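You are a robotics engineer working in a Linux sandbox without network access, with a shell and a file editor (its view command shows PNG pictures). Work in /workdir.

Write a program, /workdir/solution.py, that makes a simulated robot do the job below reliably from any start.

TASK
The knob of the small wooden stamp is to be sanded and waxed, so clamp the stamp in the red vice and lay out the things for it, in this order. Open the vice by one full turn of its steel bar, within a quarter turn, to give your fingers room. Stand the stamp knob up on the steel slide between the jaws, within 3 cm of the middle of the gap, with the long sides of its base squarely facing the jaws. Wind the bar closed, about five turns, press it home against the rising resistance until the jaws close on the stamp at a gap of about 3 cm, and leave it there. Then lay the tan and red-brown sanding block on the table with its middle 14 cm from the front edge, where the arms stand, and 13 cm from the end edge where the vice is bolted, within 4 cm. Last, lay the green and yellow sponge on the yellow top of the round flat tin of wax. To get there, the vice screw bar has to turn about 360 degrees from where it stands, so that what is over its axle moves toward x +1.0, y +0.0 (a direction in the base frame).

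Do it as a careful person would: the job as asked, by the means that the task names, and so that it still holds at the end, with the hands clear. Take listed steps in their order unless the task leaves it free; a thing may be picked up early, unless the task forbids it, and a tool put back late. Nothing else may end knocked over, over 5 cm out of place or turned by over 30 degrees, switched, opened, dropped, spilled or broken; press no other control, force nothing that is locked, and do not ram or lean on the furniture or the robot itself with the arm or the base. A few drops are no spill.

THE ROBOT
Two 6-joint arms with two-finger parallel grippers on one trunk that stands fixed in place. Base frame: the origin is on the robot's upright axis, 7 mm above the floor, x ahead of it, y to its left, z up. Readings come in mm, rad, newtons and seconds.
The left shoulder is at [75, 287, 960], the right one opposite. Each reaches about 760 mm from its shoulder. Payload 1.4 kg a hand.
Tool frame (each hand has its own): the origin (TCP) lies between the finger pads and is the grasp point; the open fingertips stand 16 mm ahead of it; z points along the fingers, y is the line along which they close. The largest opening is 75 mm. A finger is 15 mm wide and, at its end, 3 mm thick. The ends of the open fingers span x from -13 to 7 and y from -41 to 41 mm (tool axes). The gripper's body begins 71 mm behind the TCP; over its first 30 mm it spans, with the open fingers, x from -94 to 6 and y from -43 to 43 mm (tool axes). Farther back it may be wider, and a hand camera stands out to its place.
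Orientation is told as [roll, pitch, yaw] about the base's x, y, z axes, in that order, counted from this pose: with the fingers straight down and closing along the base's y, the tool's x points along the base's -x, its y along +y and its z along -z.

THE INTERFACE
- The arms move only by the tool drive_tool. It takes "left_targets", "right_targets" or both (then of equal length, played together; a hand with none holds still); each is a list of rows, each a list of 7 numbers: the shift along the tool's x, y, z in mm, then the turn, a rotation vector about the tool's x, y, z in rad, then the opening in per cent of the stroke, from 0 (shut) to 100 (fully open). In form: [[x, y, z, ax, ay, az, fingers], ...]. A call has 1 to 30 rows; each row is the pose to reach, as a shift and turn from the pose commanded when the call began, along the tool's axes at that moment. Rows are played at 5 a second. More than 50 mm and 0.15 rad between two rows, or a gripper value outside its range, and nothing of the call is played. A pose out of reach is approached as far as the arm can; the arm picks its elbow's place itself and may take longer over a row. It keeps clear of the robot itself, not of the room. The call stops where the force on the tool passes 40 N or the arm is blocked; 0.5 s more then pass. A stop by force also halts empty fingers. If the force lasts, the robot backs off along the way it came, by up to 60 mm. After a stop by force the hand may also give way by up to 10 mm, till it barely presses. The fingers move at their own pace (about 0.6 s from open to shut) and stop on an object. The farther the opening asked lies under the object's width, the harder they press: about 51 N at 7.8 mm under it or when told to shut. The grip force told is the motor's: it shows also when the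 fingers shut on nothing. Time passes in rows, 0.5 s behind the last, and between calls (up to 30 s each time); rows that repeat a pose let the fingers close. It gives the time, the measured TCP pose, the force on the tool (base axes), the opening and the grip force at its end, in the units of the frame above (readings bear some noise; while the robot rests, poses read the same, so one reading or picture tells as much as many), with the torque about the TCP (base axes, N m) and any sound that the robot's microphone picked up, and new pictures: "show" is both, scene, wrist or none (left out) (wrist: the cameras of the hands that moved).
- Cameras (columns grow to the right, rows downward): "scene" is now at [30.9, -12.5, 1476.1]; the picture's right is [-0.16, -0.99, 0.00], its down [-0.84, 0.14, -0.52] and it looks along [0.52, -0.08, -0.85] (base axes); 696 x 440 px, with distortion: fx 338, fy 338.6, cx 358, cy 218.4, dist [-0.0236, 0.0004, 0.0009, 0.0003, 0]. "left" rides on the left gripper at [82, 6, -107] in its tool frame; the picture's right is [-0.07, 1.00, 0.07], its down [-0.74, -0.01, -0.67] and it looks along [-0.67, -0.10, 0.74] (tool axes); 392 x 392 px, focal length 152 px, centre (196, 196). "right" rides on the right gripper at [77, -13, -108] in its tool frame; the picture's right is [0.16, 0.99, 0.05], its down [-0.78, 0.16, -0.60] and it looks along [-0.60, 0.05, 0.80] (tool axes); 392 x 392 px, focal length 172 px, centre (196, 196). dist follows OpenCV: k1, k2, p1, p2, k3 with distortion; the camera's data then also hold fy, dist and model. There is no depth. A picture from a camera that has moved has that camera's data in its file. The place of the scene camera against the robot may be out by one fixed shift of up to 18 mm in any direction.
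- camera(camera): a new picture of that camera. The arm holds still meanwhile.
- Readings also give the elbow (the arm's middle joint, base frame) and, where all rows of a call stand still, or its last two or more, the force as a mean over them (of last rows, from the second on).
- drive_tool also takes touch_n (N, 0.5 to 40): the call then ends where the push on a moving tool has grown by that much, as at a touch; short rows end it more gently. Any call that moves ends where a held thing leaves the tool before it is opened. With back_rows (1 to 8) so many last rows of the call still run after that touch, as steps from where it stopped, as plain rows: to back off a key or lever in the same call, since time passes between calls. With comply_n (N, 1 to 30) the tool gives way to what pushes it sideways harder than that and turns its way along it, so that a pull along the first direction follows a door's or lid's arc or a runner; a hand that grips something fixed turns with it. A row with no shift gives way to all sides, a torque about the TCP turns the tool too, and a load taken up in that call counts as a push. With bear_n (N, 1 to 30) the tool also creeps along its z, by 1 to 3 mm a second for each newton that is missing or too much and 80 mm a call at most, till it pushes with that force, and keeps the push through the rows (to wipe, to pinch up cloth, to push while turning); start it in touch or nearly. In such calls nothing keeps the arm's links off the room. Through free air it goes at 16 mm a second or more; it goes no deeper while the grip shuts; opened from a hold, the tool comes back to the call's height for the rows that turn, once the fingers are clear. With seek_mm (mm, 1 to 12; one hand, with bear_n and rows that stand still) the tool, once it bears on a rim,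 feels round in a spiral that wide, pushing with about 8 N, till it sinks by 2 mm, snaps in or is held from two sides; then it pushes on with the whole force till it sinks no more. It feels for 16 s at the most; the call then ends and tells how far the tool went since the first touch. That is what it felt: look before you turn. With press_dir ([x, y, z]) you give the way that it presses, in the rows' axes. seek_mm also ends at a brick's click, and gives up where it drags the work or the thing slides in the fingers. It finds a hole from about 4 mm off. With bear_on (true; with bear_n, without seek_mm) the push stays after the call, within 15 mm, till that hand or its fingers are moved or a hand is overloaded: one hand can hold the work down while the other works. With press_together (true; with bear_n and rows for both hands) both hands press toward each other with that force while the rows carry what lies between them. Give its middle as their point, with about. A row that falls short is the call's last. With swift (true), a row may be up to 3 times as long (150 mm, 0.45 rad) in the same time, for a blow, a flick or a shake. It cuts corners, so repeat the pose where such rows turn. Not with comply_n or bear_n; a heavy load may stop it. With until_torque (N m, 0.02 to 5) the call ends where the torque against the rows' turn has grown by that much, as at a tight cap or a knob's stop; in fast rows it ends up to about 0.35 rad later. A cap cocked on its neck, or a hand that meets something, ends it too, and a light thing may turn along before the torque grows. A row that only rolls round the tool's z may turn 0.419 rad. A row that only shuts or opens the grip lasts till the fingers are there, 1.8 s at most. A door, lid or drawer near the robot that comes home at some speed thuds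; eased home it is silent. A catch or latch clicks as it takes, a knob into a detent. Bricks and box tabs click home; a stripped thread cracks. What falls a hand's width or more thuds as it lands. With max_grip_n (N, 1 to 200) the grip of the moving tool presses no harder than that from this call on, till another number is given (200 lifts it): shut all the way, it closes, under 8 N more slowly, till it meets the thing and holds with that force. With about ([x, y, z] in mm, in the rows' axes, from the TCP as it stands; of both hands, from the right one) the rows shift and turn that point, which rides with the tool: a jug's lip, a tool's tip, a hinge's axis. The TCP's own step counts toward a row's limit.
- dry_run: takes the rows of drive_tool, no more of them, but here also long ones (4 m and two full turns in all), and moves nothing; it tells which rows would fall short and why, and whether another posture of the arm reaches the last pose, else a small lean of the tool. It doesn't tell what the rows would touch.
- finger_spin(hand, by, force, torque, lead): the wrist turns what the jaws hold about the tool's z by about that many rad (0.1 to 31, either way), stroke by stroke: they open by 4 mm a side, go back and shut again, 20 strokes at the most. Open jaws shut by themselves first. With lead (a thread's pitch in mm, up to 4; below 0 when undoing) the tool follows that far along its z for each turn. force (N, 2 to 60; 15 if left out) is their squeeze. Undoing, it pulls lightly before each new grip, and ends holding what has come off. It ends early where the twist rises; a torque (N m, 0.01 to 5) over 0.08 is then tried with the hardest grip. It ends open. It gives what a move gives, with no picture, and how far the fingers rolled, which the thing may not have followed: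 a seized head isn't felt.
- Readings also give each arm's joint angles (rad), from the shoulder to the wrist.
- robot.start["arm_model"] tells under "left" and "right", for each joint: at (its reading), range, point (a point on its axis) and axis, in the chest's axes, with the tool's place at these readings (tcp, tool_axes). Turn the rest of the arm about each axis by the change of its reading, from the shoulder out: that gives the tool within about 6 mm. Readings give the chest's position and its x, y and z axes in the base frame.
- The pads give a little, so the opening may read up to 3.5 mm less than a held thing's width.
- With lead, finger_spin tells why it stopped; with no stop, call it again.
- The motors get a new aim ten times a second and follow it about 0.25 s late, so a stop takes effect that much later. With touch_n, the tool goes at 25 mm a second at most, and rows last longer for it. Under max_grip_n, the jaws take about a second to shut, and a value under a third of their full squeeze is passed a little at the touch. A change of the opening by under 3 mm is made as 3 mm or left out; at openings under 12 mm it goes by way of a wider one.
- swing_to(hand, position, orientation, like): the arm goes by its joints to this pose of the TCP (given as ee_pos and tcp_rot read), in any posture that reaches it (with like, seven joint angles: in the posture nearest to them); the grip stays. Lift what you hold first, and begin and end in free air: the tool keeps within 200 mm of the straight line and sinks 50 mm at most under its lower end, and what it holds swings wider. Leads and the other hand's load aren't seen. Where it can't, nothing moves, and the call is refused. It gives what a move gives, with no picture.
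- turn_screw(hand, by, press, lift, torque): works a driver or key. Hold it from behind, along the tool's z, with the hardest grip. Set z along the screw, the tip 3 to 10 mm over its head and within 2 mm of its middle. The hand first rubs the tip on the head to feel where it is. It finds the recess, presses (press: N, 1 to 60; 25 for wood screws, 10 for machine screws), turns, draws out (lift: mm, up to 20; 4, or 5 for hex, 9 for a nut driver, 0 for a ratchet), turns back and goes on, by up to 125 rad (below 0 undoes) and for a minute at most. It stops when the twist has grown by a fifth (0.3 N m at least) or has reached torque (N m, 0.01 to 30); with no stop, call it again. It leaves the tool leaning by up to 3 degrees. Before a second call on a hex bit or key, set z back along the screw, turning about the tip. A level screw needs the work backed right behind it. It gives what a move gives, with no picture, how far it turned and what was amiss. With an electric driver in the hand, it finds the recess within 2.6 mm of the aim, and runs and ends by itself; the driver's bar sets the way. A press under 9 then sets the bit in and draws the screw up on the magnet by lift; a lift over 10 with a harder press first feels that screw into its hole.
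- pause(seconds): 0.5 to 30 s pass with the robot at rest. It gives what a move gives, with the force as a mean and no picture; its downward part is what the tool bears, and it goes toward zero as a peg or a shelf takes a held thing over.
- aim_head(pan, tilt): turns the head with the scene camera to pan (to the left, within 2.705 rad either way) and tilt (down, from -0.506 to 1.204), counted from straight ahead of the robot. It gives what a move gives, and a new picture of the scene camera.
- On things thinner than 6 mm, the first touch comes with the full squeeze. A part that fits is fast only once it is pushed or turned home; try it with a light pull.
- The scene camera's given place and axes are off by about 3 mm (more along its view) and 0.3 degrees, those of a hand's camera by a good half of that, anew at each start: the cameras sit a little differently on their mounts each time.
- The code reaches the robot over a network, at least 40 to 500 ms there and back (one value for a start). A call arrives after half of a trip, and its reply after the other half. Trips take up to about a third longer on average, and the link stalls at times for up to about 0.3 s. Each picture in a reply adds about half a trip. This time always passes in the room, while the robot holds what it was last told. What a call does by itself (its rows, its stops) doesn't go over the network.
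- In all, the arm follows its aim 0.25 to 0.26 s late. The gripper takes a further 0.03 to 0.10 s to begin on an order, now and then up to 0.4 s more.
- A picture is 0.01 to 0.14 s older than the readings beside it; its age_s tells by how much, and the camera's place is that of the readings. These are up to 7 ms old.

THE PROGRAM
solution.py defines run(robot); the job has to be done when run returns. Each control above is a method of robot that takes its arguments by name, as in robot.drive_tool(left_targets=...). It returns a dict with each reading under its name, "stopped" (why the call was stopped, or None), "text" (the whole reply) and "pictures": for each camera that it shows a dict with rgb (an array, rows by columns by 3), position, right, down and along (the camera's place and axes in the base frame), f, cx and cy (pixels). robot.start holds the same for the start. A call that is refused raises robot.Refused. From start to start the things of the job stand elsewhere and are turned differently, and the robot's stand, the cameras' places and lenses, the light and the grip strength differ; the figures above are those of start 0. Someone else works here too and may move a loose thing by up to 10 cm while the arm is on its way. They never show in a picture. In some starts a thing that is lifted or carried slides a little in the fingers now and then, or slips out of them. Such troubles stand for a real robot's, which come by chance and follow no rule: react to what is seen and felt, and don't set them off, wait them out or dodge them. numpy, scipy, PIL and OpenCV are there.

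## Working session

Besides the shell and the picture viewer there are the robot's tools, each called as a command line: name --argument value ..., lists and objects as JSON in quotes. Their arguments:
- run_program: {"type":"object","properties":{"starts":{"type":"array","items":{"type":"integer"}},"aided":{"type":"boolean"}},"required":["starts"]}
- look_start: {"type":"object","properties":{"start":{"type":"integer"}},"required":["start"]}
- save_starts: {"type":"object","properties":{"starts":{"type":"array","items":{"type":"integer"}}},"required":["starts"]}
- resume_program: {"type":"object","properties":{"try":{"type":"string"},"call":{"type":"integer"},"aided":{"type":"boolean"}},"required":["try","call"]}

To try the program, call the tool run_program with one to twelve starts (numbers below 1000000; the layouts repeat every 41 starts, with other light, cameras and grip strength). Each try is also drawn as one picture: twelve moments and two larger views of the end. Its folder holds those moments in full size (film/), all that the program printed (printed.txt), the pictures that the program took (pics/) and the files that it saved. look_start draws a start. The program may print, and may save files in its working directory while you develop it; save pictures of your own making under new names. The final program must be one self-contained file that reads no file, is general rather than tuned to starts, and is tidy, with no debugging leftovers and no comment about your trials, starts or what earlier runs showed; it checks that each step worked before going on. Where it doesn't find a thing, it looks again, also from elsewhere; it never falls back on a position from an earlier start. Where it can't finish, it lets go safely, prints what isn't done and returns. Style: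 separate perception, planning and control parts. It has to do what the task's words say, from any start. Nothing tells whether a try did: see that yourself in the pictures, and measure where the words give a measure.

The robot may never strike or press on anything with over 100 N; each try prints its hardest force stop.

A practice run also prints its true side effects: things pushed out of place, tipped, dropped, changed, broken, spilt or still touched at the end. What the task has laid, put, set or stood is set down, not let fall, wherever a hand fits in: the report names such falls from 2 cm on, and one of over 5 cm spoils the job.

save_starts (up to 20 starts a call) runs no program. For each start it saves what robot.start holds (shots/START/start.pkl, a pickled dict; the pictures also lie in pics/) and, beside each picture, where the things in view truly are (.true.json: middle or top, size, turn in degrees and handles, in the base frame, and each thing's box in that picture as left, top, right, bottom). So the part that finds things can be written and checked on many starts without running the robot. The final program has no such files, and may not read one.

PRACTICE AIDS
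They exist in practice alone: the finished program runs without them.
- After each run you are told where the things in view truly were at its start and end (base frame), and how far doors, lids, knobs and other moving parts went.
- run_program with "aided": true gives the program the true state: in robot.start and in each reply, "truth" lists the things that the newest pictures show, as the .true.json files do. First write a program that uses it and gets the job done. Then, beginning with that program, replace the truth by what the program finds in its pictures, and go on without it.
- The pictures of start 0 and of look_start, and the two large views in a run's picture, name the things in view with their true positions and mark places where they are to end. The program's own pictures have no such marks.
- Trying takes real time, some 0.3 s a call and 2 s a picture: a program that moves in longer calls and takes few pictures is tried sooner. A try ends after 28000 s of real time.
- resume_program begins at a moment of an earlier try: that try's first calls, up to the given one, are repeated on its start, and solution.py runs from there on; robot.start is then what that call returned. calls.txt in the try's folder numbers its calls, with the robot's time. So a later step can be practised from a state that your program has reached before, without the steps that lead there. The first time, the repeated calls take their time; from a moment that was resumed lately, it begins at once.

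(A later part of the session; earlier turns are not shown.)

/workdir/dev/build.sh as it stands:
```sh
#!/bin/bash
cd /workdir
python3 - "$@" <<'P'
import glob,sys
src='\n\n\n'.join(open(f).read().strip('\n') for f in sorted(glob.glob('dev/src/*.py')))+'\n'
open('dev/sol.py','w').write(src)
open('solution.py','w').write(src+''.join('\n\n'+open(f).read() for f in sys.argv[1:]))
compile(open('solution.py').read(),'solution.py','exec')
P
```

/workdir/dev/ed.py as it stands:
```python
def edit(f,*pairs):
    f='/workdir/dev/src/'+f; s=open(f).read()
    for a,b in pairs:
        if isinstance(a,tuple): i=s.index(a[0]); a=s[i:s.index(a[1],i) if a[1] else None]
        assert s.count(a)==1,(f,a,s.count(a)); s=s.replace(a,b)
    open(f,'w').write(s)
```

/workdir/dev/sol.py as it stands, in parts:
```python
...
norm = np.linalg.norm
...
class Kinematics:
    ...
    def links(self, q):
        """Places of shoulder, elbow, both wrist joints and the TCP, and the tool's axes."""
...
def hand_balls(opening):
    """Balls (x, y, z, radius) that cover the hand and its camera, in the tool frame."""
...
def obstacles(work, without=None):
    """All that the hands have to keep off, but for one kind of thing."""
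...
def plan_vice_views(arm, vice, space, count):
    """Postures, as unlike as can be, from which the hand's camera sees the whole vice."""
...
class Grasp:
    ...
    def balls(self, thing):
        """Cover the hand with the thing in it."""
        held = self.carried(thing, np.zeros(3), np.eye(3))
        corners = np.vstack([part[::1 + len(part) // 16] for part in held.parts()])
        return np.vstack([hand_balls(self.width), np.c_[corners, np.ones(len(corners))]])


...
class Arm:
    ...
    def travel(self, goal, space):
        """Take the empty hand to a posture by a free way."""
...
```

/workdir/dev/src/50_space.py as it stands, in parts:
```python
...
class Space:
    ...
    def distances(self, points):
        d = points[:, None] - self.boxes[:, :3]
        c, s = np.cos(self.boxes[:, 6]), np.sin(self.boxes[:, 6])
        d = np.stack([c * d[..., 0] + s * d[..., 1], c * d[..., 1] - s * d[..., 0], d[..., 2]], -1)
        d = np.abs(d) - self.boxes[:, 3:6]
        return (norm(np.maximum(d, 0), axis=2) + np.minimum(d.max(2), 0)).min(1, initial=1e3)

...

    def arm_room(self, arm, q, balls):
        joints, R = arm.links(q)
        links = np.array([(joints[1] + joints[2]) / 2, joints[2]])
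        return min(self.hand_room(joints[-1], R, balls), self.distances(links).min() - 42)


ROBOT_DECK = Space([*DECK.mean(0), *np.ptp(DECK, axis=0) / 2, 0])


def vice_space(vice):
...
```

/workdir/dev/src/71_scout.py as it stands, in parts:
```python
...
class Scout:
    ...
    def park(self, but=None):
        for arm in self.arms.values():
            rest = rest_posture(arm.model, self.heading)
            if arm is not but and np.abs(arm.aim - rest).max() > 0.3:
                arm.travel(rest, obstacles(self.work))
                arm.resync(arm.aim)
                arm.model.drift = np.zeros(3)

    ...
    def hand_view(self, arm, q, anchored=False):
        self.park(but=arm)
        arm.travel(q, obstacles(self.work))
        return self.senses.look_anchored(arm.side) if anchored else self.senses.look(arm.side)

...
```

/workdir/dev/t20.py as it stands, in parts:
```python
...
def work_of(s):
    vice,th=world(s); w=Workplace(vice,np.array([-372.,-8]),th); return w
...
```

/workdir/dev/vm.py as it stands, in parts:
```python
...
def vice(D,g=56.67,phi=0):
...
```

```bash
cd /workdir && cat > /tmp/x.py <<'E'
import sys; sys.path.insert(0,'/workdir/dev')
from t20 import *
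for s in range(41):
    w=work_of(s); o=[]
    for A in arms:
        V=plan_vice_views(A,w.vice,obstacles(w),9); other=A.mount*[1,-1,1]; D=[]
        for q in V:
            P,R=A.links(q); B=hand_balls(0); pts=np.vstack([P[-1]+B[:,:3]@R.T,P[2],(P[1]+P[2])/2]); r=np.r_[B[:,3],42,42]
            D.append((norm((pts-other)[:,:2],axis=1)-r).min())
        if not D or min(D)<150: o.append('%s %s'%(A.side,np.array(D)))
    if o: print(s,w.vice.origin,*o)
E
python3 /tmp/x.py; grep -n "DECK" dev/src/20_shapes.py; tail -8 runs/026_start168/trace.txt | cut -c1-150
```

```text
4 [ 336. -491.  744.] left [170.  40. 277. 175. 147.   2. 247. 131.  49.]
20 [ 390. -471.  755.] left [248.  52. 340. 286.  18. 159.  32. 177. 117.]
31 [ 456. -500.  759.] left [242. 131. 144. 145. 262. 150. 278.  87. 150.]
37 [ 321. -529.  737.] left [202.  26. 242. 121.  -5. 213. 139. 258.  37.]
39 [ 525. -272.  801.] left [321.  92. 459. 356. 141. 342. 227. 470. 209.]
33:DECK = box((-90, 166), (-425, 425), (824, 896))     # the plate that the arms stand on
#31 l travel<hand_view<calibrate_arms [-302.8  108.8  258.6] aim [-2.4 -0.5  5.5] dq [ -4 -16   6   1   5 -11] w 0.0 F [-2.   0.9  1.8] sp 142
#34 l travel<hand_view<calibrate_arms [-273.4   12.6  239.2] aim [-1.2  0.6  1.9] dq [ 0 -8  6  1 -2 -4] w 0.0 F [-0.7  0.   0.5] sp 55
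#35 l travel<hand_view<calibrate_arms [-274.8   13.2  291.1] aim [ 0.2  0.  -0. ] dq [  1   5 -10  10  -2  -4] w 0.0 F [-0.4  0.1 -0.1] sp 33
#37 l travel<hand_view<calibrate_arms [-275.9    9.8  278.1] aim [ 1.3  3.4 13. ] dq [  7 -13 -20  17  -4  -5] w 0.0 F [-2.4  0.4  1.5] sp 34
#38 l travel<hand_view<calibrate_arms [-276.3   12.9  345.5] aim [ 1.7  0.2 -4.4] dq [  3  26 -39  26  -2  -5] w 0.0 F [-0.2  0.3 -1. ] sp 7
#40 l travel<hand_view<calibrate_arms [-269.8    5.4  321. ] aim [-0.6 -0.7 -4.6] dq [ -1  15 -17  18   0  -7] w 0.0 F [-0.3  0.2 -0.6] sp 12
#41 l travel<hand_view<calibrate_arms [-267.9    5.8  359.4] aim [-2.5 -1.2  7.1] dq [ -4 -11  -1  -2   1  -2] w 0.0 F [-1.4  0.1  1. ] sp 16
#43 l travel<park<stand_clear [-909.9  675.5  323.1] aim [ 1.7 -4.6  2.6] dq [  4 -16   8   8  -5  -5] w 0.0 F [ 0.6 -0.5  1.5] sp 69
```

View /workdir/runs/026_start168/film.png

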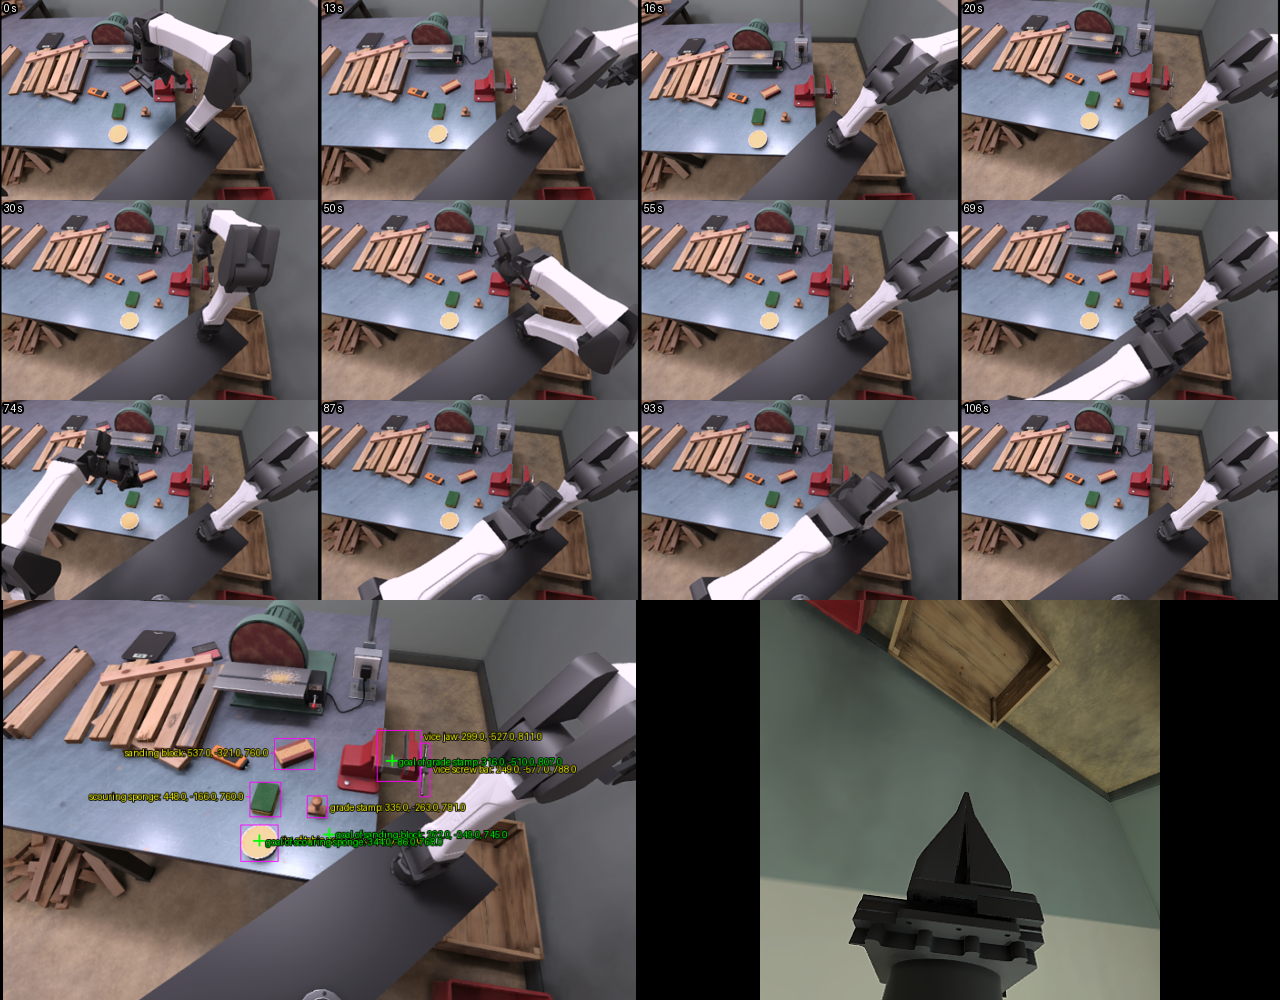

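```bash
cd /workdir && cat > /tmp/e.py <<'E'
import sys; sys.path.insert(0,'/workdir/dev')
from ed import edit
edit('50_space.py',(('    def arm_room(','\n\nROBOT_DECK'),'''    def arm_room(self, arm, q, balls):
        """The clearance of hand and forearm, also from the other arm, which stands upright."""
        (_, elbow, wrist, _, tcp), R = arm.links(q)
        points = np.vstack([tcp + balls[:, :3] @ R.T, (elbow + wrist) / 2, wrist])
        other_arm = norm(points[:, :2] - arm.mount[:2] * [1, -1], axis=1) - 70
        return (np.minimum(self.distances(points), other_arm) - np.r_[balls[:, 3], 42, 42]).min()
'''))
edit('71_scout.py',('''        self.park(but=arm)
        arm.travel(q, obstacles(self.work))
''','''        """A hand's view from a posture, or from as near to it as the arm gets."""
        self.park(but=arm)
        with suppress(Failure):
            arm.travel(q, obstacles(self.work))
'''))
E
python3 /tmp/e.py; dev/build.sh dev/dbg.py; python3 /tmp/x.py
```

```text
4 [ 336. -491.  744.] left [139. 147. 277. 175. 131. 247. 263. 196. 207.]
20 [ 390. -471.  755.] left [216. 128. 340. 177. 286. 141. 159. 203. 253.]
31 [ 456. -500.  759.] left [242. 131. 144. 145. 262. 150. 278. 150. 207.]
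37 [ 321. -529.  737.] left [169. 139. 242. 214. 176. 258. 157. 219. 196.]
39 [ 525. -272.  801.] left [321. 127. 459. 356. 342. 227. 470. 217. 223.]
```

run_program --starts '[168,200,182,175]'

```text
start 168: the program ran to its end; ended at 733 s after 502 calls; force stops 0; side effects: none; picture: runs/027_start168/film.png
truly, at the start (base frame, mm): vice screw bar middle [249.0, -577.0, 788.0], turned to 3400.0 degrees (shut 0.0, open 200.0); grade stamp middle [335.0, -263.0, 781.0], turned 44.0 degrees; vice jaw middle [299.0, -527.0, 811.0], slid to 54.0 (shut 0.0, open 76.0); sanding block middle [537.0, -321.0, 760.0], turned 80.0 degrees; right front corner of the table top [330.0, -182.0, 745.0], turned -135.0 degrees; scouring sponge middle [448.0, -166.0, 760.0]; tin of table wax middle [344.0, -86.0, 755.0], turned -141.0 degrees
truly, at the end (base frame, mm): vice screw bar middle [269.0, -557.0, 788.0], turned to 1634.7 degrees (shut 0.0, open 200.0); grade stamp middle [328.0, -499.0, 840.0], turned 137.0 degrees; vice jaw middle [319.0, -507.0, 811.0], slid to 26.0 (shut 0.0, open 76.0); sanding block middle [280.0, -252.0, 760.0], turned 66.0 degrees; right front corner of the table top [330.0, -182.0, 745.0], turned -135.0 degrees; scouring sponge middle [341.0, -86.0, 780.0]; tin of table wax middle [344.0, -86.0, 755.0], turned -141.0 degrees
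truly, parts that move: vice screw bar turns from 0 (shut) to 200 (open) degrees: 3400 at the start, 1634.7 to 3759.3 on the way, 1634.7 at the end; vice jaw slides from 0 (shut) to 76 (open) mm: 54 at the start, 26 to 59.7 on the way, 26 at the end; sander switch turns from -22 (shut) to 22 (open) degrees: -22 at the start, -22 to -22 on the way, -22 at the end; moisture meter power key slides from 0 (shut) to 1 (open) mm: -0 at the start, -0 to -0 on the way, -0 at the end; sanding disc turns from 0 (shut) to 360 (open) degrees: 0 at the start, 0 to 0 on the way, 0 at the end
#36 ready n11 scale 0.955 gap 56.7 bar -18 [-370.   -6.] None
#40  drift r [ 3.  8. -3.]

#97 wound 359 gap 62.7 Fmed 1.9 [3.5 0.2 1.7 3.  3.3 2.8]
#100 loc stamp [-169  165    0] y75 t0
#103  drift r [ 5. -2.  1.]
#116 TAKE stamp right cost 0.7 True width 27.2 of 29
#119  held q0.22 m22 [ -5 -31 146] y-0 t5 (array([-1.4, -0.5,  2.3]), array([-1.1, -3.1,  0.2]))
#133 SET stamp True [  1 -47  63] y-0 t8 off [ 0.8 -1.2 -0.8]
#136  conf stamp q0.53 m56 w0.41 [  3 -48  62] y-0 t3
#140  drift r [ 1.  6. -3.]
[72+0 c2.8 F10]
#421 wound 2130 gap 27.2 Fmed 1.9 [ 1.7  2.3  2.8  5.9  7.9 10.2]
#424  drift r [-2.  0.  0.]
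#424  conf stamp q0.58 m42 w0.40 [  0 -18  62] y-11 t3
#427 loc sanding block [ 24 273   0] y-54 t0
#443 TAKE sanding block right cost 2.5 True width 61.0 of 60
#445  held q0.72 m97 [-222  132   39] y-69 t1 (array([ 1. , -0.5, -0.3]), array([-0.2, -0.4,  0.2]))
#459 SET sanding block True [-220  133    1] y-69 t1 off [ 3.9 -0.3  0.6]
#462 loc sanding block [-220  133    0] y-69 t0
#463 loc sponge [-162  322    0] y-2 t0
#464 loc tin [-298  302    0] y61 t0
#467  drift r [ 8. -2.  4.]
#480 TAKE sponge right cost 2.3 True width 55.1 of 62
#483  held q0.66 m71 [-299  298   60] y29 t1 (array([ 0.6, -0.7, -2.7]), array([-0.2,  0.1, -1.1]))
#499 SET sponge True [-298  307   23] y28 t0 off [ 3.2  2.8 -0.8]
#502 find tin None
#502 loc sponge [-301  300   24] y27 t0
The job is done.
#502 cpu 80

start 200: the program ran to its end; ended at 843 s after 609 calls; force stops 0; side effects: none; picture: runs/027_start200/film.png
truly, at the start (base frame, mm): vice screw bar middle [748.0, -105.0, 850.0], turned to 3400.0 degrees (shut 0.0, open 200.0); grade stamp middle [565.0, 66.0, 842.0], turned -162.0 degrees; vice jaw middle [740.0, -30.0, 875.0], slid to 57.8 (shut 0.0, open 82.0); sanding block middle [789.0, 344.0, 819.0], turned -102.0 degrees; right front corner of the table top [468.0, 223.0, 803.0], turned -83.0 degrees; scouring sponge middle [564.0, 379.0, 820.0]; tin of table wax middle [391.0, 350.0, 814.0], turned -8.0 degrees; moisture meter power key middle [620.0, 530.0, 829.0], slid to -0.0 (shut 0.0, open 2.0); moisture meter middle [647.0, 511.0, 817.0], turned -35.0 degrees
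truly, at the end (base frame, mm): vice screw bar middle [745.0, -75.0, 850.0], turned to 1618.8 degrees (shut 0.0, open 200.0); grade stamp middle [729.0, 12.0, 905.0], turned 178.0 degrees; vice jaw middle [736.0, 0.0, 875.0], slid to 27.5 (shut 0.0, open 82.0); sanding block middle [483.0, 116.0, 819.0], turned -166.0 degrees; right front corner of the table top [468.0, 223.0, 803.0], turned -83.0 degrees; scouring sponge middle [397.0, 348.0, 841.0]; tin of table wax middle [391.0, 350.0, 814.0], turned -8.0 degrees
truly, parts that move: vice screw bar turns from 0 (shut) to 200 (open) degrees: 3400 at the start, 1618.8 to 3751.9 on the way, 1618.8 at the end; vice jaw slides from 0 (shut) to 82 (open) mm: 57.8 at the start, 27.5 to 63.8 on the way, 27.5 at the end; moisture meter power key slides from 0 (shut) to 2 (open) mm: -0 at the start, -0 to -0 on the way, -0 at the end; sander switch turns from -22 (shut) to 22 (open) degrees: -22 at the start, -22 to -22 on the way, -22 at the end; sanding disc turns from 0 (shut) to 360 (open) degrees: 0 at the start, 0 to 0 on the way, 0 at the end
#35 ready n11 scale 1.022 gap 56.6 bar -22 [-372.   -8.] None
#39  drift r [ 3. -7. -1.]
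#63  settle 15.2/4.0 [  5.4 -14.2  -0.3]
#93  settle 13.3/4.0 [  5.5 -12.1  -0.8]

#100 wound 359 gap 62.6 Fmed 2.5 [-2.1  3.7  3.2  2.8  2.5  2.9]
#103 loc stamp [-160   58    0] y11 t0
#110  conf stamp q0.58 m99 w0.79 [-159   59    0] y10 t0
#116 TAKE stamp right cost 6.2 True width 29.3 of 31
#119  drift r [-3. -4. -4.]
#119  held q0.73 m100 [-30 -37 149] y0 t11 (array([-2.1, -0.5,  0.4]), array([-0.5,  0.2,  0.8]))
#127  settle 3.9/1.5 [1.  0.4 3.8]
#138 SET stamp True [ -2 -48  66] y1 t12 off [ 3.6 -0.8 -0.9]
#141  conf stamp q0.82 m91 w0.61 [ -5 -49  62] y-6 t2
#165  settle 9.3/4.0 [ 4.  -8.2  2. ]
#195  settle 9.7/4.0 [ 3.6 -9.  -0.5]
#219  drift r [-2. -8. -4.]
#225  settle 8.3/4.0 [ 3.3 -7.6  0.2]
#249  drift r [ -4. -10.  -4.]
#255  settle 8.6/4.0 [ 3.1 -8.  -1.2]
#285  settle 10.0/4.0 [ 3.7 -9.2 -1.5]
#315  settle 6.1/4.0 [ 2.  -5.5 -1.6]
#345  settle 7.7/4.0 [ 2.7 -6.9 -1.9]
#374  settle 8.3/4.0 [ 3.4 -7.6 -0.4]
#435  settle 5.5/4.0 [ 2.5 -4.9 -0.6]
[69+0 c1.4 F8]
#509 wound 2146 gap 26.8 Fmed 2.2 [1.7 2.4 3.9 6.3 7.5 8.2]
#512  conf stamp q0.84 m85 w0.65 [ -7 -13  62] y-10 t1
#516 loc sanding block [ 92 303   0] y72 t0
#528  settle 5.1/3.0 [ 2.4 -0.2  4.5]
#535 DRAG left True 280 mm 0 [-153  181    0] y72 t0
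#538 loc sanding block [-139  167    0] y53 t0
#554 TAKE sanding block left cost 2.9 True width 61.2 of 63
#557  held q0.92 m105 [-237  119   36] y9 t1 (array([-1.2, -1.2, -4. ]), array([-0.5,  0.6, -0.4]))
#570 SET sanding block True [-232  117    2] y8 t1 off [ 3.3 -2.1  2.1]
#573 loc sanding block [-233  117    0] y7 t0
#574 loc sponge [-124  363    0] y-55 t0
#575 loc tin [-297  356    0] y-4 t0
#588 TAKE sponge left cost 2.1 True width 58.9 of 66
#590  held q0.31 m34 [-299  356   61] y-54 t2 (array([ 0.8, -0. , -5.6]), array([ 0.2, -1.6, -1.3]))
#606 SET sponge True [-294  356   21] y-55 t0 off [ 3.8  0.8 -2.8]
#609 find tin None
#609 loc sponge [-293  352   24] y-56 t0
The job is done.
#609 cpu 96

start 182: the program ran to its end; ended at 859 s after 613 calls; force stops 0; side effects: none; picture: runs/027_start182/film.png
truly, at the start (base frame, mm): vice screw bar middle [734.0, -145.0, 849.0], turned to 3400.0 degrees (shut 0.0, open 200.0); grade stamp middle [559.0, 119.0, 841.0], turned -45.0 degrees; vice jaw middle [729.0, -69.0, 873.0], slid to 57.7 (shut 0.0, open 81.0); sanding block middle [675.0, 231.0, 816.0], turned 79.0 degrees; right front corner of the table top [471.0, 197.0, 802.0], turned -86.0 degrees; scouring sponge middle [531.0, 306.0, 819.0]; tin of table wax middle [382.0, 282.0, 813.0], turned 31.0 degrees; moisture meter middle [720.0, 485.0, 815.0], turned -46.0 degrees
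truly, at the end (base frame, mm): vice screw bar middle [732.0, -115.0, 849.0], turned to 1618.2 degrees (shut 0.0, open 200.0); grade stamp middle [720.0, -28.0, 904.0], turned -5.0 degrees; vice jaw middle [727.0, -39.0, 873.0], slid to 27.5 (shut 0.0, open 81.0); sanding block middle [478.0, 94.0, 816.0], turned 99.0 degrees; right front corner of the table top [471.0, 197.0, 802.0], turned -86.0 degrees; scouring sponge middle [387.0, 275.0, 840.0]; tin of table wax middle [382.0, 282.0, 813.0], turned 31.0 degrees
truly, parts that move: vice screw bar turns from 0 (shut) to 200 (open) degrees: 3400 at the start, 1618.2 to 3759 on the way, 1618.2 at the end; vice jaw slides from 0 (shut) to 81 (open) mm: 57.7 at the start, 27.5 to 63.8 on the way, 27.5 at the end; sander switch turns from -22 (shut) to 22 (open) degrees: -22 at the start, -22 to -22 on the way, -22 at the end; moisture meter power key slides from 0 (shut) to 2 (open) mm: -0 at the start, -0 to -0 on the way, -0 at the end; sanding disc turns from 0 (shut) to 360 (open) degrees: 0 at the start, 0 to 0 on the way, 0 at the end
#35 ready n11 scale 1.022 gap 56.7 bar -20 [-372.   -6.] None
#39  drift r [-1. -5. -3.]
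#60  settle 13.7/4.0 [  5.8 -12.4   0.2]
#90  settle 10.5/4.0 [ 4.7 -9.2  2.1]

#97 wound 365 gap 62.8 Fmed 2.4 [-1.7  3.5  2.7  2.4  2.1  2.6]
#100 loc stamp [-154  142    0] y-45 t0
#117 TAKE stamp right cost 6.4 True width 29.1 of 31
#120  held q0.75 m94 [-24 -38 149] y-1 t11 (array([-1.7,  0.7,  0.3]), array([ 1.8, -0.1,  0.3]))
#128  settle 3.6/1.5 [ 0.3 -0.2  3.6]
#137 SET stamp True [ -3 -47  71] y1 t12 off [1.9 0.4 4.6]
#140  conf stamp q0.86 m134 w0.62 [ -4 -51  62] y-2 t4
#144  drift r [ 2. -5. -1.]
#165  settle 6.9/4.0 [ 2.7 -4.2  4.8]
#194  settle 5.8/4.0 [ 2.9 -4.   3.1]
#256  settle 9.6/4.0 [ 1.8 -3.5  8.7]
[70+0 c1.6 F8]
#512 wound 2152 gap 26.9 Fmed 2.0 [5.8 6.3 6.1 6.4 7.3 8.2]
#515  conf stamp q0.77 m75 w0.60 [ -8 -17  63] y-12 t4
#519 loc sanding block [-33 242   0] y74 t0
#536 DRAG left True 160 mm 0 [-181  190    0] y74 t0
#539 loc sanding block [-173  190    0] y65 t0
#542  drift l [6. 2. 5.]
#557 TAKE sanding block left cost 2.7 True width 60.1 of 62
#560  drift l [5. 1. 2.]
#560  held q0.88 m107 [-237  119   30] y-86 t1 (array([ 0.9, -1.2, -1.9]), array([0.4, 0.3, 0.4]))
#572 SET sanding block True [-235  120   -4] y-85 t0 off [ 0.4 -1.  -4.2]
#575 loc sanding block [-236  122    0] y-86 t0
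#576 loc sponge [-169  327    0] y-16 t0
#577 loc tin [-317  314    0] y26 t0
#580  drift l [-0.  1.  2.]
#593 TAKE sponge left cost 1.8 True width 58.4 of 66
#595  held q0.20 m26 [-318  315   57] y-14 t0 (array([ 3.1, -0.1, -2.3]), array([-0.9, -0.5, -1.4]))
#610 SET sponge True [-315  312   23] y-16 t0 off [ 2.6 -1.7 -1.3]
#613 find tin None
#613 loc sponge [-313  306   24] y-19 t0
The job is done.
#613 cpu 101

start 175: the program ran to its end; ended at 868 s after 581 calls; force stops 0; side effects: none; picture: runs/027_start175/film.png
truly, at the start (base frame, mm): vice screw bar middle [630.0, -20.0, 881.0], turned to 3400.0 degrees (shut 0.0, open 200.0); grade stamp middle [447.0, 138.0, 873.0], turned -164.0 degrees; vice jaw middle [635.0, 58.0, 906.0], slid to 59.8 (shut 0.0, open 84.0); sanding block middle [766.0, 389.0, 849.0], turned -129.0 degrees; right front corner of the table top [408.0, 367.0, 832.0], turned -94.0 degrees; scouring sponge middle [516.0, 443.0, 850.0]; moisture meter middle [656.0, 583.0, 846.0], turned -42.0 degrees; moisture meter power key middle [631.0, 605.0, 859.0], slid to -0.0 (shut 0.0, open 2.0)
truly, at the end (base frame, mm): vice screw bar middle [632.0, 11.0, 881.0], turned to 1629.5 degrees (shut 0.0, open 200.0); grade stamp middle [641.0, 104.0, 939.0], turned 178.0 degrees; vice jaw middle [637.0, 90.0, 906.0], slid to 28.7 (shut 0.0, open 84.0); sanding block middle [403.0, 257.0, 849.0], turned -145.0 degrees; right front corner of the table top [408.0, 367.0, 832.0], turned -94.0 degrees; scouring sponge middle [330.0, 539.0, 872.0]; tin of table wax middle [330.0, 539.0, 844.0], turned -169.0 degrees
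truly, parts that move: vice screw bar turns from 0 (shut) to 200 (open) degrees: 3400 at the start, 1629.5 to 3750.5 on the way, 1629.5 at the end; vice jaw slides from 0 (shut) to 84 (open) mm: 59.8 at the start, 28.7 to 66 on the way, 28.7 at the end; moisture meter power key slides from 0 (shut) to 2 (open) mm: -0 at the start, -0 to -0 on the way, -0 at the end; sander switch turns from -22 (shut) to 22 (open) degrees: -22 at the start, -22 to -22 on the way, -22 at the end; sanding disc turns from 0 (shut) to 360 (open) degrees: 0 at the start, 0 to 0 on the way, 0 at the end
#35 ready n11 scale 1.055 gap 56.7 bar -22 [-370.   -6.] None
#39  drift r [ 4. -5. -1.]

#98 wound 356 gap 62.6 Fmed 1.7 [ 1.6 -0.5 -0.1  1.7  2.   1.8]
#101 loc stamp [-184    8    0] y20 t0
#104  conf stamp q0.51 m51 w0.47 None
#104 TAKE stamp left cost 2.2 False width 61.5 of 32
#107 loc stamp [-184    8    0] y20 t0
#110  conf stamp q0.50 m55 w0.45 None
#110 TAKE stamp left cost 2.2 False width 61.5 of 32
#113 loc stamp [-184    8    0] y20 t0
#116  conf stamp q0.48 m48 w0.49 [-185    7    0] y19 t0
#132 TAKE stamp left cost 2.2 True width 30.0 of 32
#134  held q0.87 m104 [-20 -31 143] y1 t5 (array([-0.2,  0.9,  0.7]), array([-1.5,  1.7,  2.1]))
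#151 SET stamp True [  4 -49  62] y0 t8 off [ 4.5 -2.4 -2.3]
#154  conf stamp q0.88 m106 w0.32 [  4 -45  61] y1 t1
#202  settle 5.7/4.0 [ 4.  -4.1  0.2]
[78+0 c2.0 F7]
#478 wound 2129 gap 27.1 Fmed 1.3 [2.6 3.5 4.  5.2 6.5 7. ]
#484  conf stamp q0.90 m104 w0.62 [ 3 -8 63] y2 t6
#488 loc sanding block [102 267   0] y55 t0
#505 DRAG left True 180 mm 0 [-66 235   0] y55 t0
#508 loc sanding block [-65 235   0] y55 t0
#526 TAKE sanding block left cost 2.4 True width 65.8 of 65
#528  held q0.16 m21 [-239  117   32] y40 t2 (array([-0.6, -1.9, -3.7]), array([-1.2,  0.5,  0. ]))
#539 SET sanding block True [-236  118    1] y40 t1 off [1.6 0.5 1.5]
#542 loc sanding block [-236  116    0] y39 t0
#543 loc sponge [-140  301    0] y26 t0
#544 loc tin [-323  379    0] y40 t0
#560 TAKE sponge left cost 1.7 True width 61.2 of 69
#562  held q0.38 m41 [-326  379   57] y28 t2 (array([ 1.4,  0.6, -3.6]), array([-1.5, -2.2, -1.1]))
#578 SET sponge True [-321  381   22] y26 t0 off [ 1.9  2.1 -1.9]
#581 find tin None
#581 loc sponge [-325  377   24] y24 t0
The job is done.
#581 cpu 85
```

```bash
cd /workdir && wc -l dev/src/*.py && cat dev/build.sh && ls | tail -30 && ls tries 2>/dev/null | tail
```

```text
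  133 dev/src/10_geometry.py
  109 dev/src/20_shapes.py
  100 dev/src/22_things.py
  204 dev/src/30_vision.py
  200 dev/src/32_vice.py
  185 dev/src/34_find.py
  120 dev/src/36_senses.py
  172 dev/src/50_space.py
   86 dev/src/52_crank.py
  259 dev/src/54_grasps.py
  135 dev/src/70_arm.py
  105 dev/src/71_scout.py
   96 dev/src/72_winder.py
  168 dev/src/74_mover.py
  137 dev/src/80_job.py
 2209 total
#!/bin/bash
cd /workdir
python3 - "$@" <<'P'
import glob,sys
src='\n\n\n'.join(open(f).read().strip('\n') for f in sorted(glob.glob('dev/src/*.py')))+'\n'
open('dev/sol.py','w').write(src)
open('solution.py','w').write(src+''.join('\n\n'+open(f).read() for f in sys.argv[1:]))
compile(open('solution.py').read(),'solution.py','exec')
P
dev
pics
runs
shots
solution.py
start0
```

```bash
cd /workdir && cat dev/src/71_scout.py dev/src/36_senses.py
```

```text
# ======================================================================================
# Control: moving the cameras about
# ======================================================================================

class Scout:
    """Turns the head and moves the hands to get the views that the senses need."""

    def __init__(self, arms, senses, work):
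        self.arms, self.senses, self.work = arms, senses, work
        self.heading = senses.link.reply["head pan, tilt"][0]      # toward the work
        self.loose = [Tin, Sponge, Block, Stamp]

    def park(self, but=None):
        for arm in self.arms.values():
            rest = rest_posture(arm.model, self.heading)
            if arm is not but and np.abs(arm.aim - rest).max() > 0.3:
                arm.travel(rest, obstacles(self.work))
                arm.resync(arm.aim)
                arm.model.drift = np.zeros(3)

    def clear_view(self):
        for arm in self.arms.values():
            arm.resync(arm.q)
            lift = max(10, 1000 - arm.pose[0][2]) * UP
            arm.play([shifted(arm.model, arm.aim, lift), rest_posture(arm.model, self.heading)])
            arm.grip(0)

    def overview(self):
        self.park()
        return self.senses.look_toward(self.work.vice.world([-130, 150, 0]))

    def hand_view(self, arm, q, anchored=False):
        """A hand's view from a posture, or from as near to it as the arm gets."""
        self.park(but=arm)
        with suppress(Failure):
            arm.travel(q, obstacles(self.work))
        return self.senses.look_anchored(arm.side) if anchored else self.senses.look(arm.side)

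    def table_views(self):
        """Views of the table, one after the other, from ever other places."""
        yield self.overview()
        yield self.senses.look_toward(self.work.spot(250, 400))
        for arm in self.arms.values():
            for q in plan_table_views(arm.model, self.work, obstacles(self.work)):
                yield self.hand_view(arm, q)

    def gap_views(self, models):
        """Views in between the jaws: from these arms' hands, and last from the head."""
        for model, q in plan_gap_views(models, self.work.vice, obstacles(self.work)):
            arm = self.arms[model.side]
            arm.grip(0)
            yield self.hand_view(arm, q, anchored=True)
        yield self.overview()

    def locate(self, kind):
        """Find a thing afresh, and enter all other loose things that are seen meanwhile."""
        for view in self.table_views():
            self.work.things.pop(kind, None)
            if kind in self.senses.survey(view, self.loose):
                return self.work.things[kind]
        raise Failure(f"the {kind.NAME} isn't to be seen")

    def locate_vice(self):
        for pan in (0, -0.5, 0.5, -1.0, 1.0):
            ahead = self.senses.eye + 450 * level(self.heading + pan) - 650 * UP
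            self.work.vice = find_vice(self.senses.look_toward(ahead))
            if self.work.vice:
                self.heading = heading_of(self.work.vice.world([-130, 150, 0]))
                self.senses.calibrate("scene", self.overview())
                return
        raise Failure("the vice isn't to be seen")

    def locate_table(self):
        """Find the table's corner, and all that lies on the table."""
        work, senses = self.work, self.senses
        for target in ([-130, 150, 0], [-300, 50, 0], [-300, 300, 0]):
            view = senses.look_toward(work.vice.world(target))
            work.corner = find_table_corner(view, work.vice)
            if work.corner is not None:
                senses.survey(view, self.loose)
                work.clutter = find_clutter(view, work, senses.solids())
                return
        raise Failure("the table's edges aren't to be seen")

    def calibrate_arms(self):
        """Look at the vice with both hands. Returns the arms whose cameras made it out."""
        vice, senses = self.work.vice, self.senses
        pictures, gaps, calibrated = [], [], []
        for side, arm in self.arms.items():
            sightings = []
            for q in plan_vice_views(arm.model, vice, obstacles(self.work), 9):
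                sighting = senses.calibrate(side, self.hand_view(arm, q))
                if sighting:
                    sightings.append(sighting)
                    pictures.append((side, senses.link.reply))
                if len(sightings) == 5:
                    break
            gaps += [sighting.gap for sighting in sightings]
            if len(sightings) > 1:
                calibrated.append(arm)
        if not calibrated:
            raise Failure("the hands' cameras don't make out the vice")
        vice.gap = float(np.median(gaps))
        vice.bar, _ = find_bar([senses.develop(*picture) for picture in pictures], vice)
        return calibrated
class Senses:
    """Takes pictures, and enters what they show in the workplace's record."""

    def __init__(self, link, arms, work):
        self.link, self.work = link, work
        self.calibration = Calibration(arms)
        self.eye = np.array(link.reply["pictures"]["scene"]["position"])
        self.neutral = {}

    def look(self, camera):
        return self.develop(camera, self.link.call("camera", camera=camera))

    def look_anchored(self, side, held=None, trust=1.0):
        """Look with a hand, and correct its arm's model by the vice if this is in view."""
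        view, arm = self.look(side), self.calibration.arms[side]
        tcp = arm.pose(arm.angles(self.link.reply))[0]
        covers = self.loose_parts(held) + (held.parts() if held else [])
        arm.drift = arm.drift + trust * sight_drift(view, self.work.vice, tcp, covers)
        return self.develop(side, self.link.reply)

    def look_toward(self, point):
        d = point - self.eye
        tilt = min(1.2, math.atan2(-d[2], norm(d[:2])))
        return self.develop("scene", self.link.call("aim_head", pan=heading_of(d), tilt=tilt))

    def develop(self, camera, reply):
        view = self.calibration.view(camera, reply)
        if self.work.vice:
            colour, count = table_colour(view, self.work.vice, self.solids())
            if count > 250 or camera not in self.neutral:
                self.neutral[camera] = colour
            view.balance(self.neutral[camera])
        return view

    def loose_parts(self, but=None):
        """The parts of all known things but one."""
        return [part for kind, thing in self.work.things.items() if not isinstance(but, kind)
                for part in thing.parts()]

    def solids(self, but=None):
        return self.work.vice.parts() + self.loose_parts(but)

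    def unknown(self, view, thing):
        """The pixels that tell nothing about a thing: other things, and the brown floor."""
        u, v = self.work.corner
        points = self.work.vice.local(view.at_height(
            np.moveaxis(np.indices(view.size[::-1])[::-1], 0, -1), self.work.vice.table_z))
        floor = ((points[..., 0] < u) | (points[..., 1] < v + 3)) & (view.light < -0.3)
        mask = silhouette(view, view.blockers + self.solids(thing)) | floor
        if isinstance(thing, Sponge):
            mask[view.score(green) > 0.5] = 0
        if isinstance(thing, Stamp):
            pale = (view.score(wood) > 0.5) & (view.light > -0.4)
            mask[pale & (silhouette(view, self.work.vice.parts()) > 0)] = 0
        return mask

    def calibrate(self, camera, view):
        """Take the vice in the newest picture as a measure of the camera's place."""
        sighting = sight_vice(view, self.work.vice, rough=camera != "scene")
        if sighting:
            self.calibration.add(camera, self.link.reply, sighting, self.work.vice)
        return sighting

    def find(self, view, kind):
        """Search the table and the tin's lid for a thing; None if it isn't to be seen."""
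        vice, (u, v), tin = self.work.vice, self.work.corner, self.work.things.get(Tin)
        thing = kind(np.zeros(3), np.eye(3), np.array(kind.NOMINAL) * vice.scale)
        zone = silhouette(view, [vice.world(box((u, 230), (v, 620), (0, 30)))])
        thing = search(view, thing, vice, zone, self.solids(thing), self.unknown(view, thing))
        if thing and tin and kind is not Tin:
            raised = view.at_height(view.project(thing.top), thing.top[2] + tin.size[2])
            if apart(raised, tin.p) < tin.size[0] / 2:
                thing.p = thing.p + raised - thing.top
        return thing

    def survey(self, view, kinds):
        """Enter such things as a view shows. Returns the kinds that it does show."""
        seen = []
        for kind in kinds:
            thing = self.find(view, kind)
            if thing:
                self.work.things[kind] = thing
                seen.append(kind)
        return seen

    def confirm(self, view, thing, rise=0.0, tilt=0.0, least=0.5):
        """Refit a thing about where it is expected; None if the match is worth under `least`.

        `rise` and `tilt` tell how far it may be from its height and from its stance.
        """
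        matcher = Matcher(view, self.unknown(view, thing))
        best, best_worth, tilt = None, least, 0.1 if thing.lying else tilt
        for guess in (thing, matcher.slide(thing, 18)[1]):
            found, fit = fit_thing(view, guess, self.solids(thing), (6, 6, rise), (tilt, tilt, 0.2),
                                   thing.SIZE_SPREAD / 2, reaches=(6, 4, 3, 2))
            worth = (matcher.match(found)[0] + fit.quality) / 2
            if worth > best_worth and fit.matched > 15:
                best, best_worth = found, worth
        return best

    def gone(self, view, thing, covers):
        """Does a view show bare table in a thing's place, as far as nothing covers it?"""
        hidden = silhouette(view, view.blockers + covers) | 1 - silhouette(view, thing.parts()[:1])
        bare = view.chroma[grown(hidden, 3) == 0] < 0.25
        return bare.sum() > 0.6 * len(bare) + 15

    def see_held(self, view, thing, tool):
        """Refit a thing between the fingers, where it can mainly slide and swing."""
        p, R = tool
        spin = 0.15 if isinstance(thing, Stamp) else 0.04
        best, best_worth = None, 0.4
        for swing in (0, -0.35, 0.35):
            turn = rot(R[:, 1] * swing)
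            guess = replace(thing, p=p + turn @ (thing.p - p), R=turn @ thing.R)
            found, fit = fit_thing(view, guess, self.solids(thing), (5, 0.7, 5), (0.05, 0.25, spin),
                                   frame=tool, reaches=(12, 8, 5, 3, 2))
            worth = fit.quality - 0.6 * abs(swing)
            if worth > best_worth and fit.matched > 15:
                best, best_worth = found, worth
        return best
```

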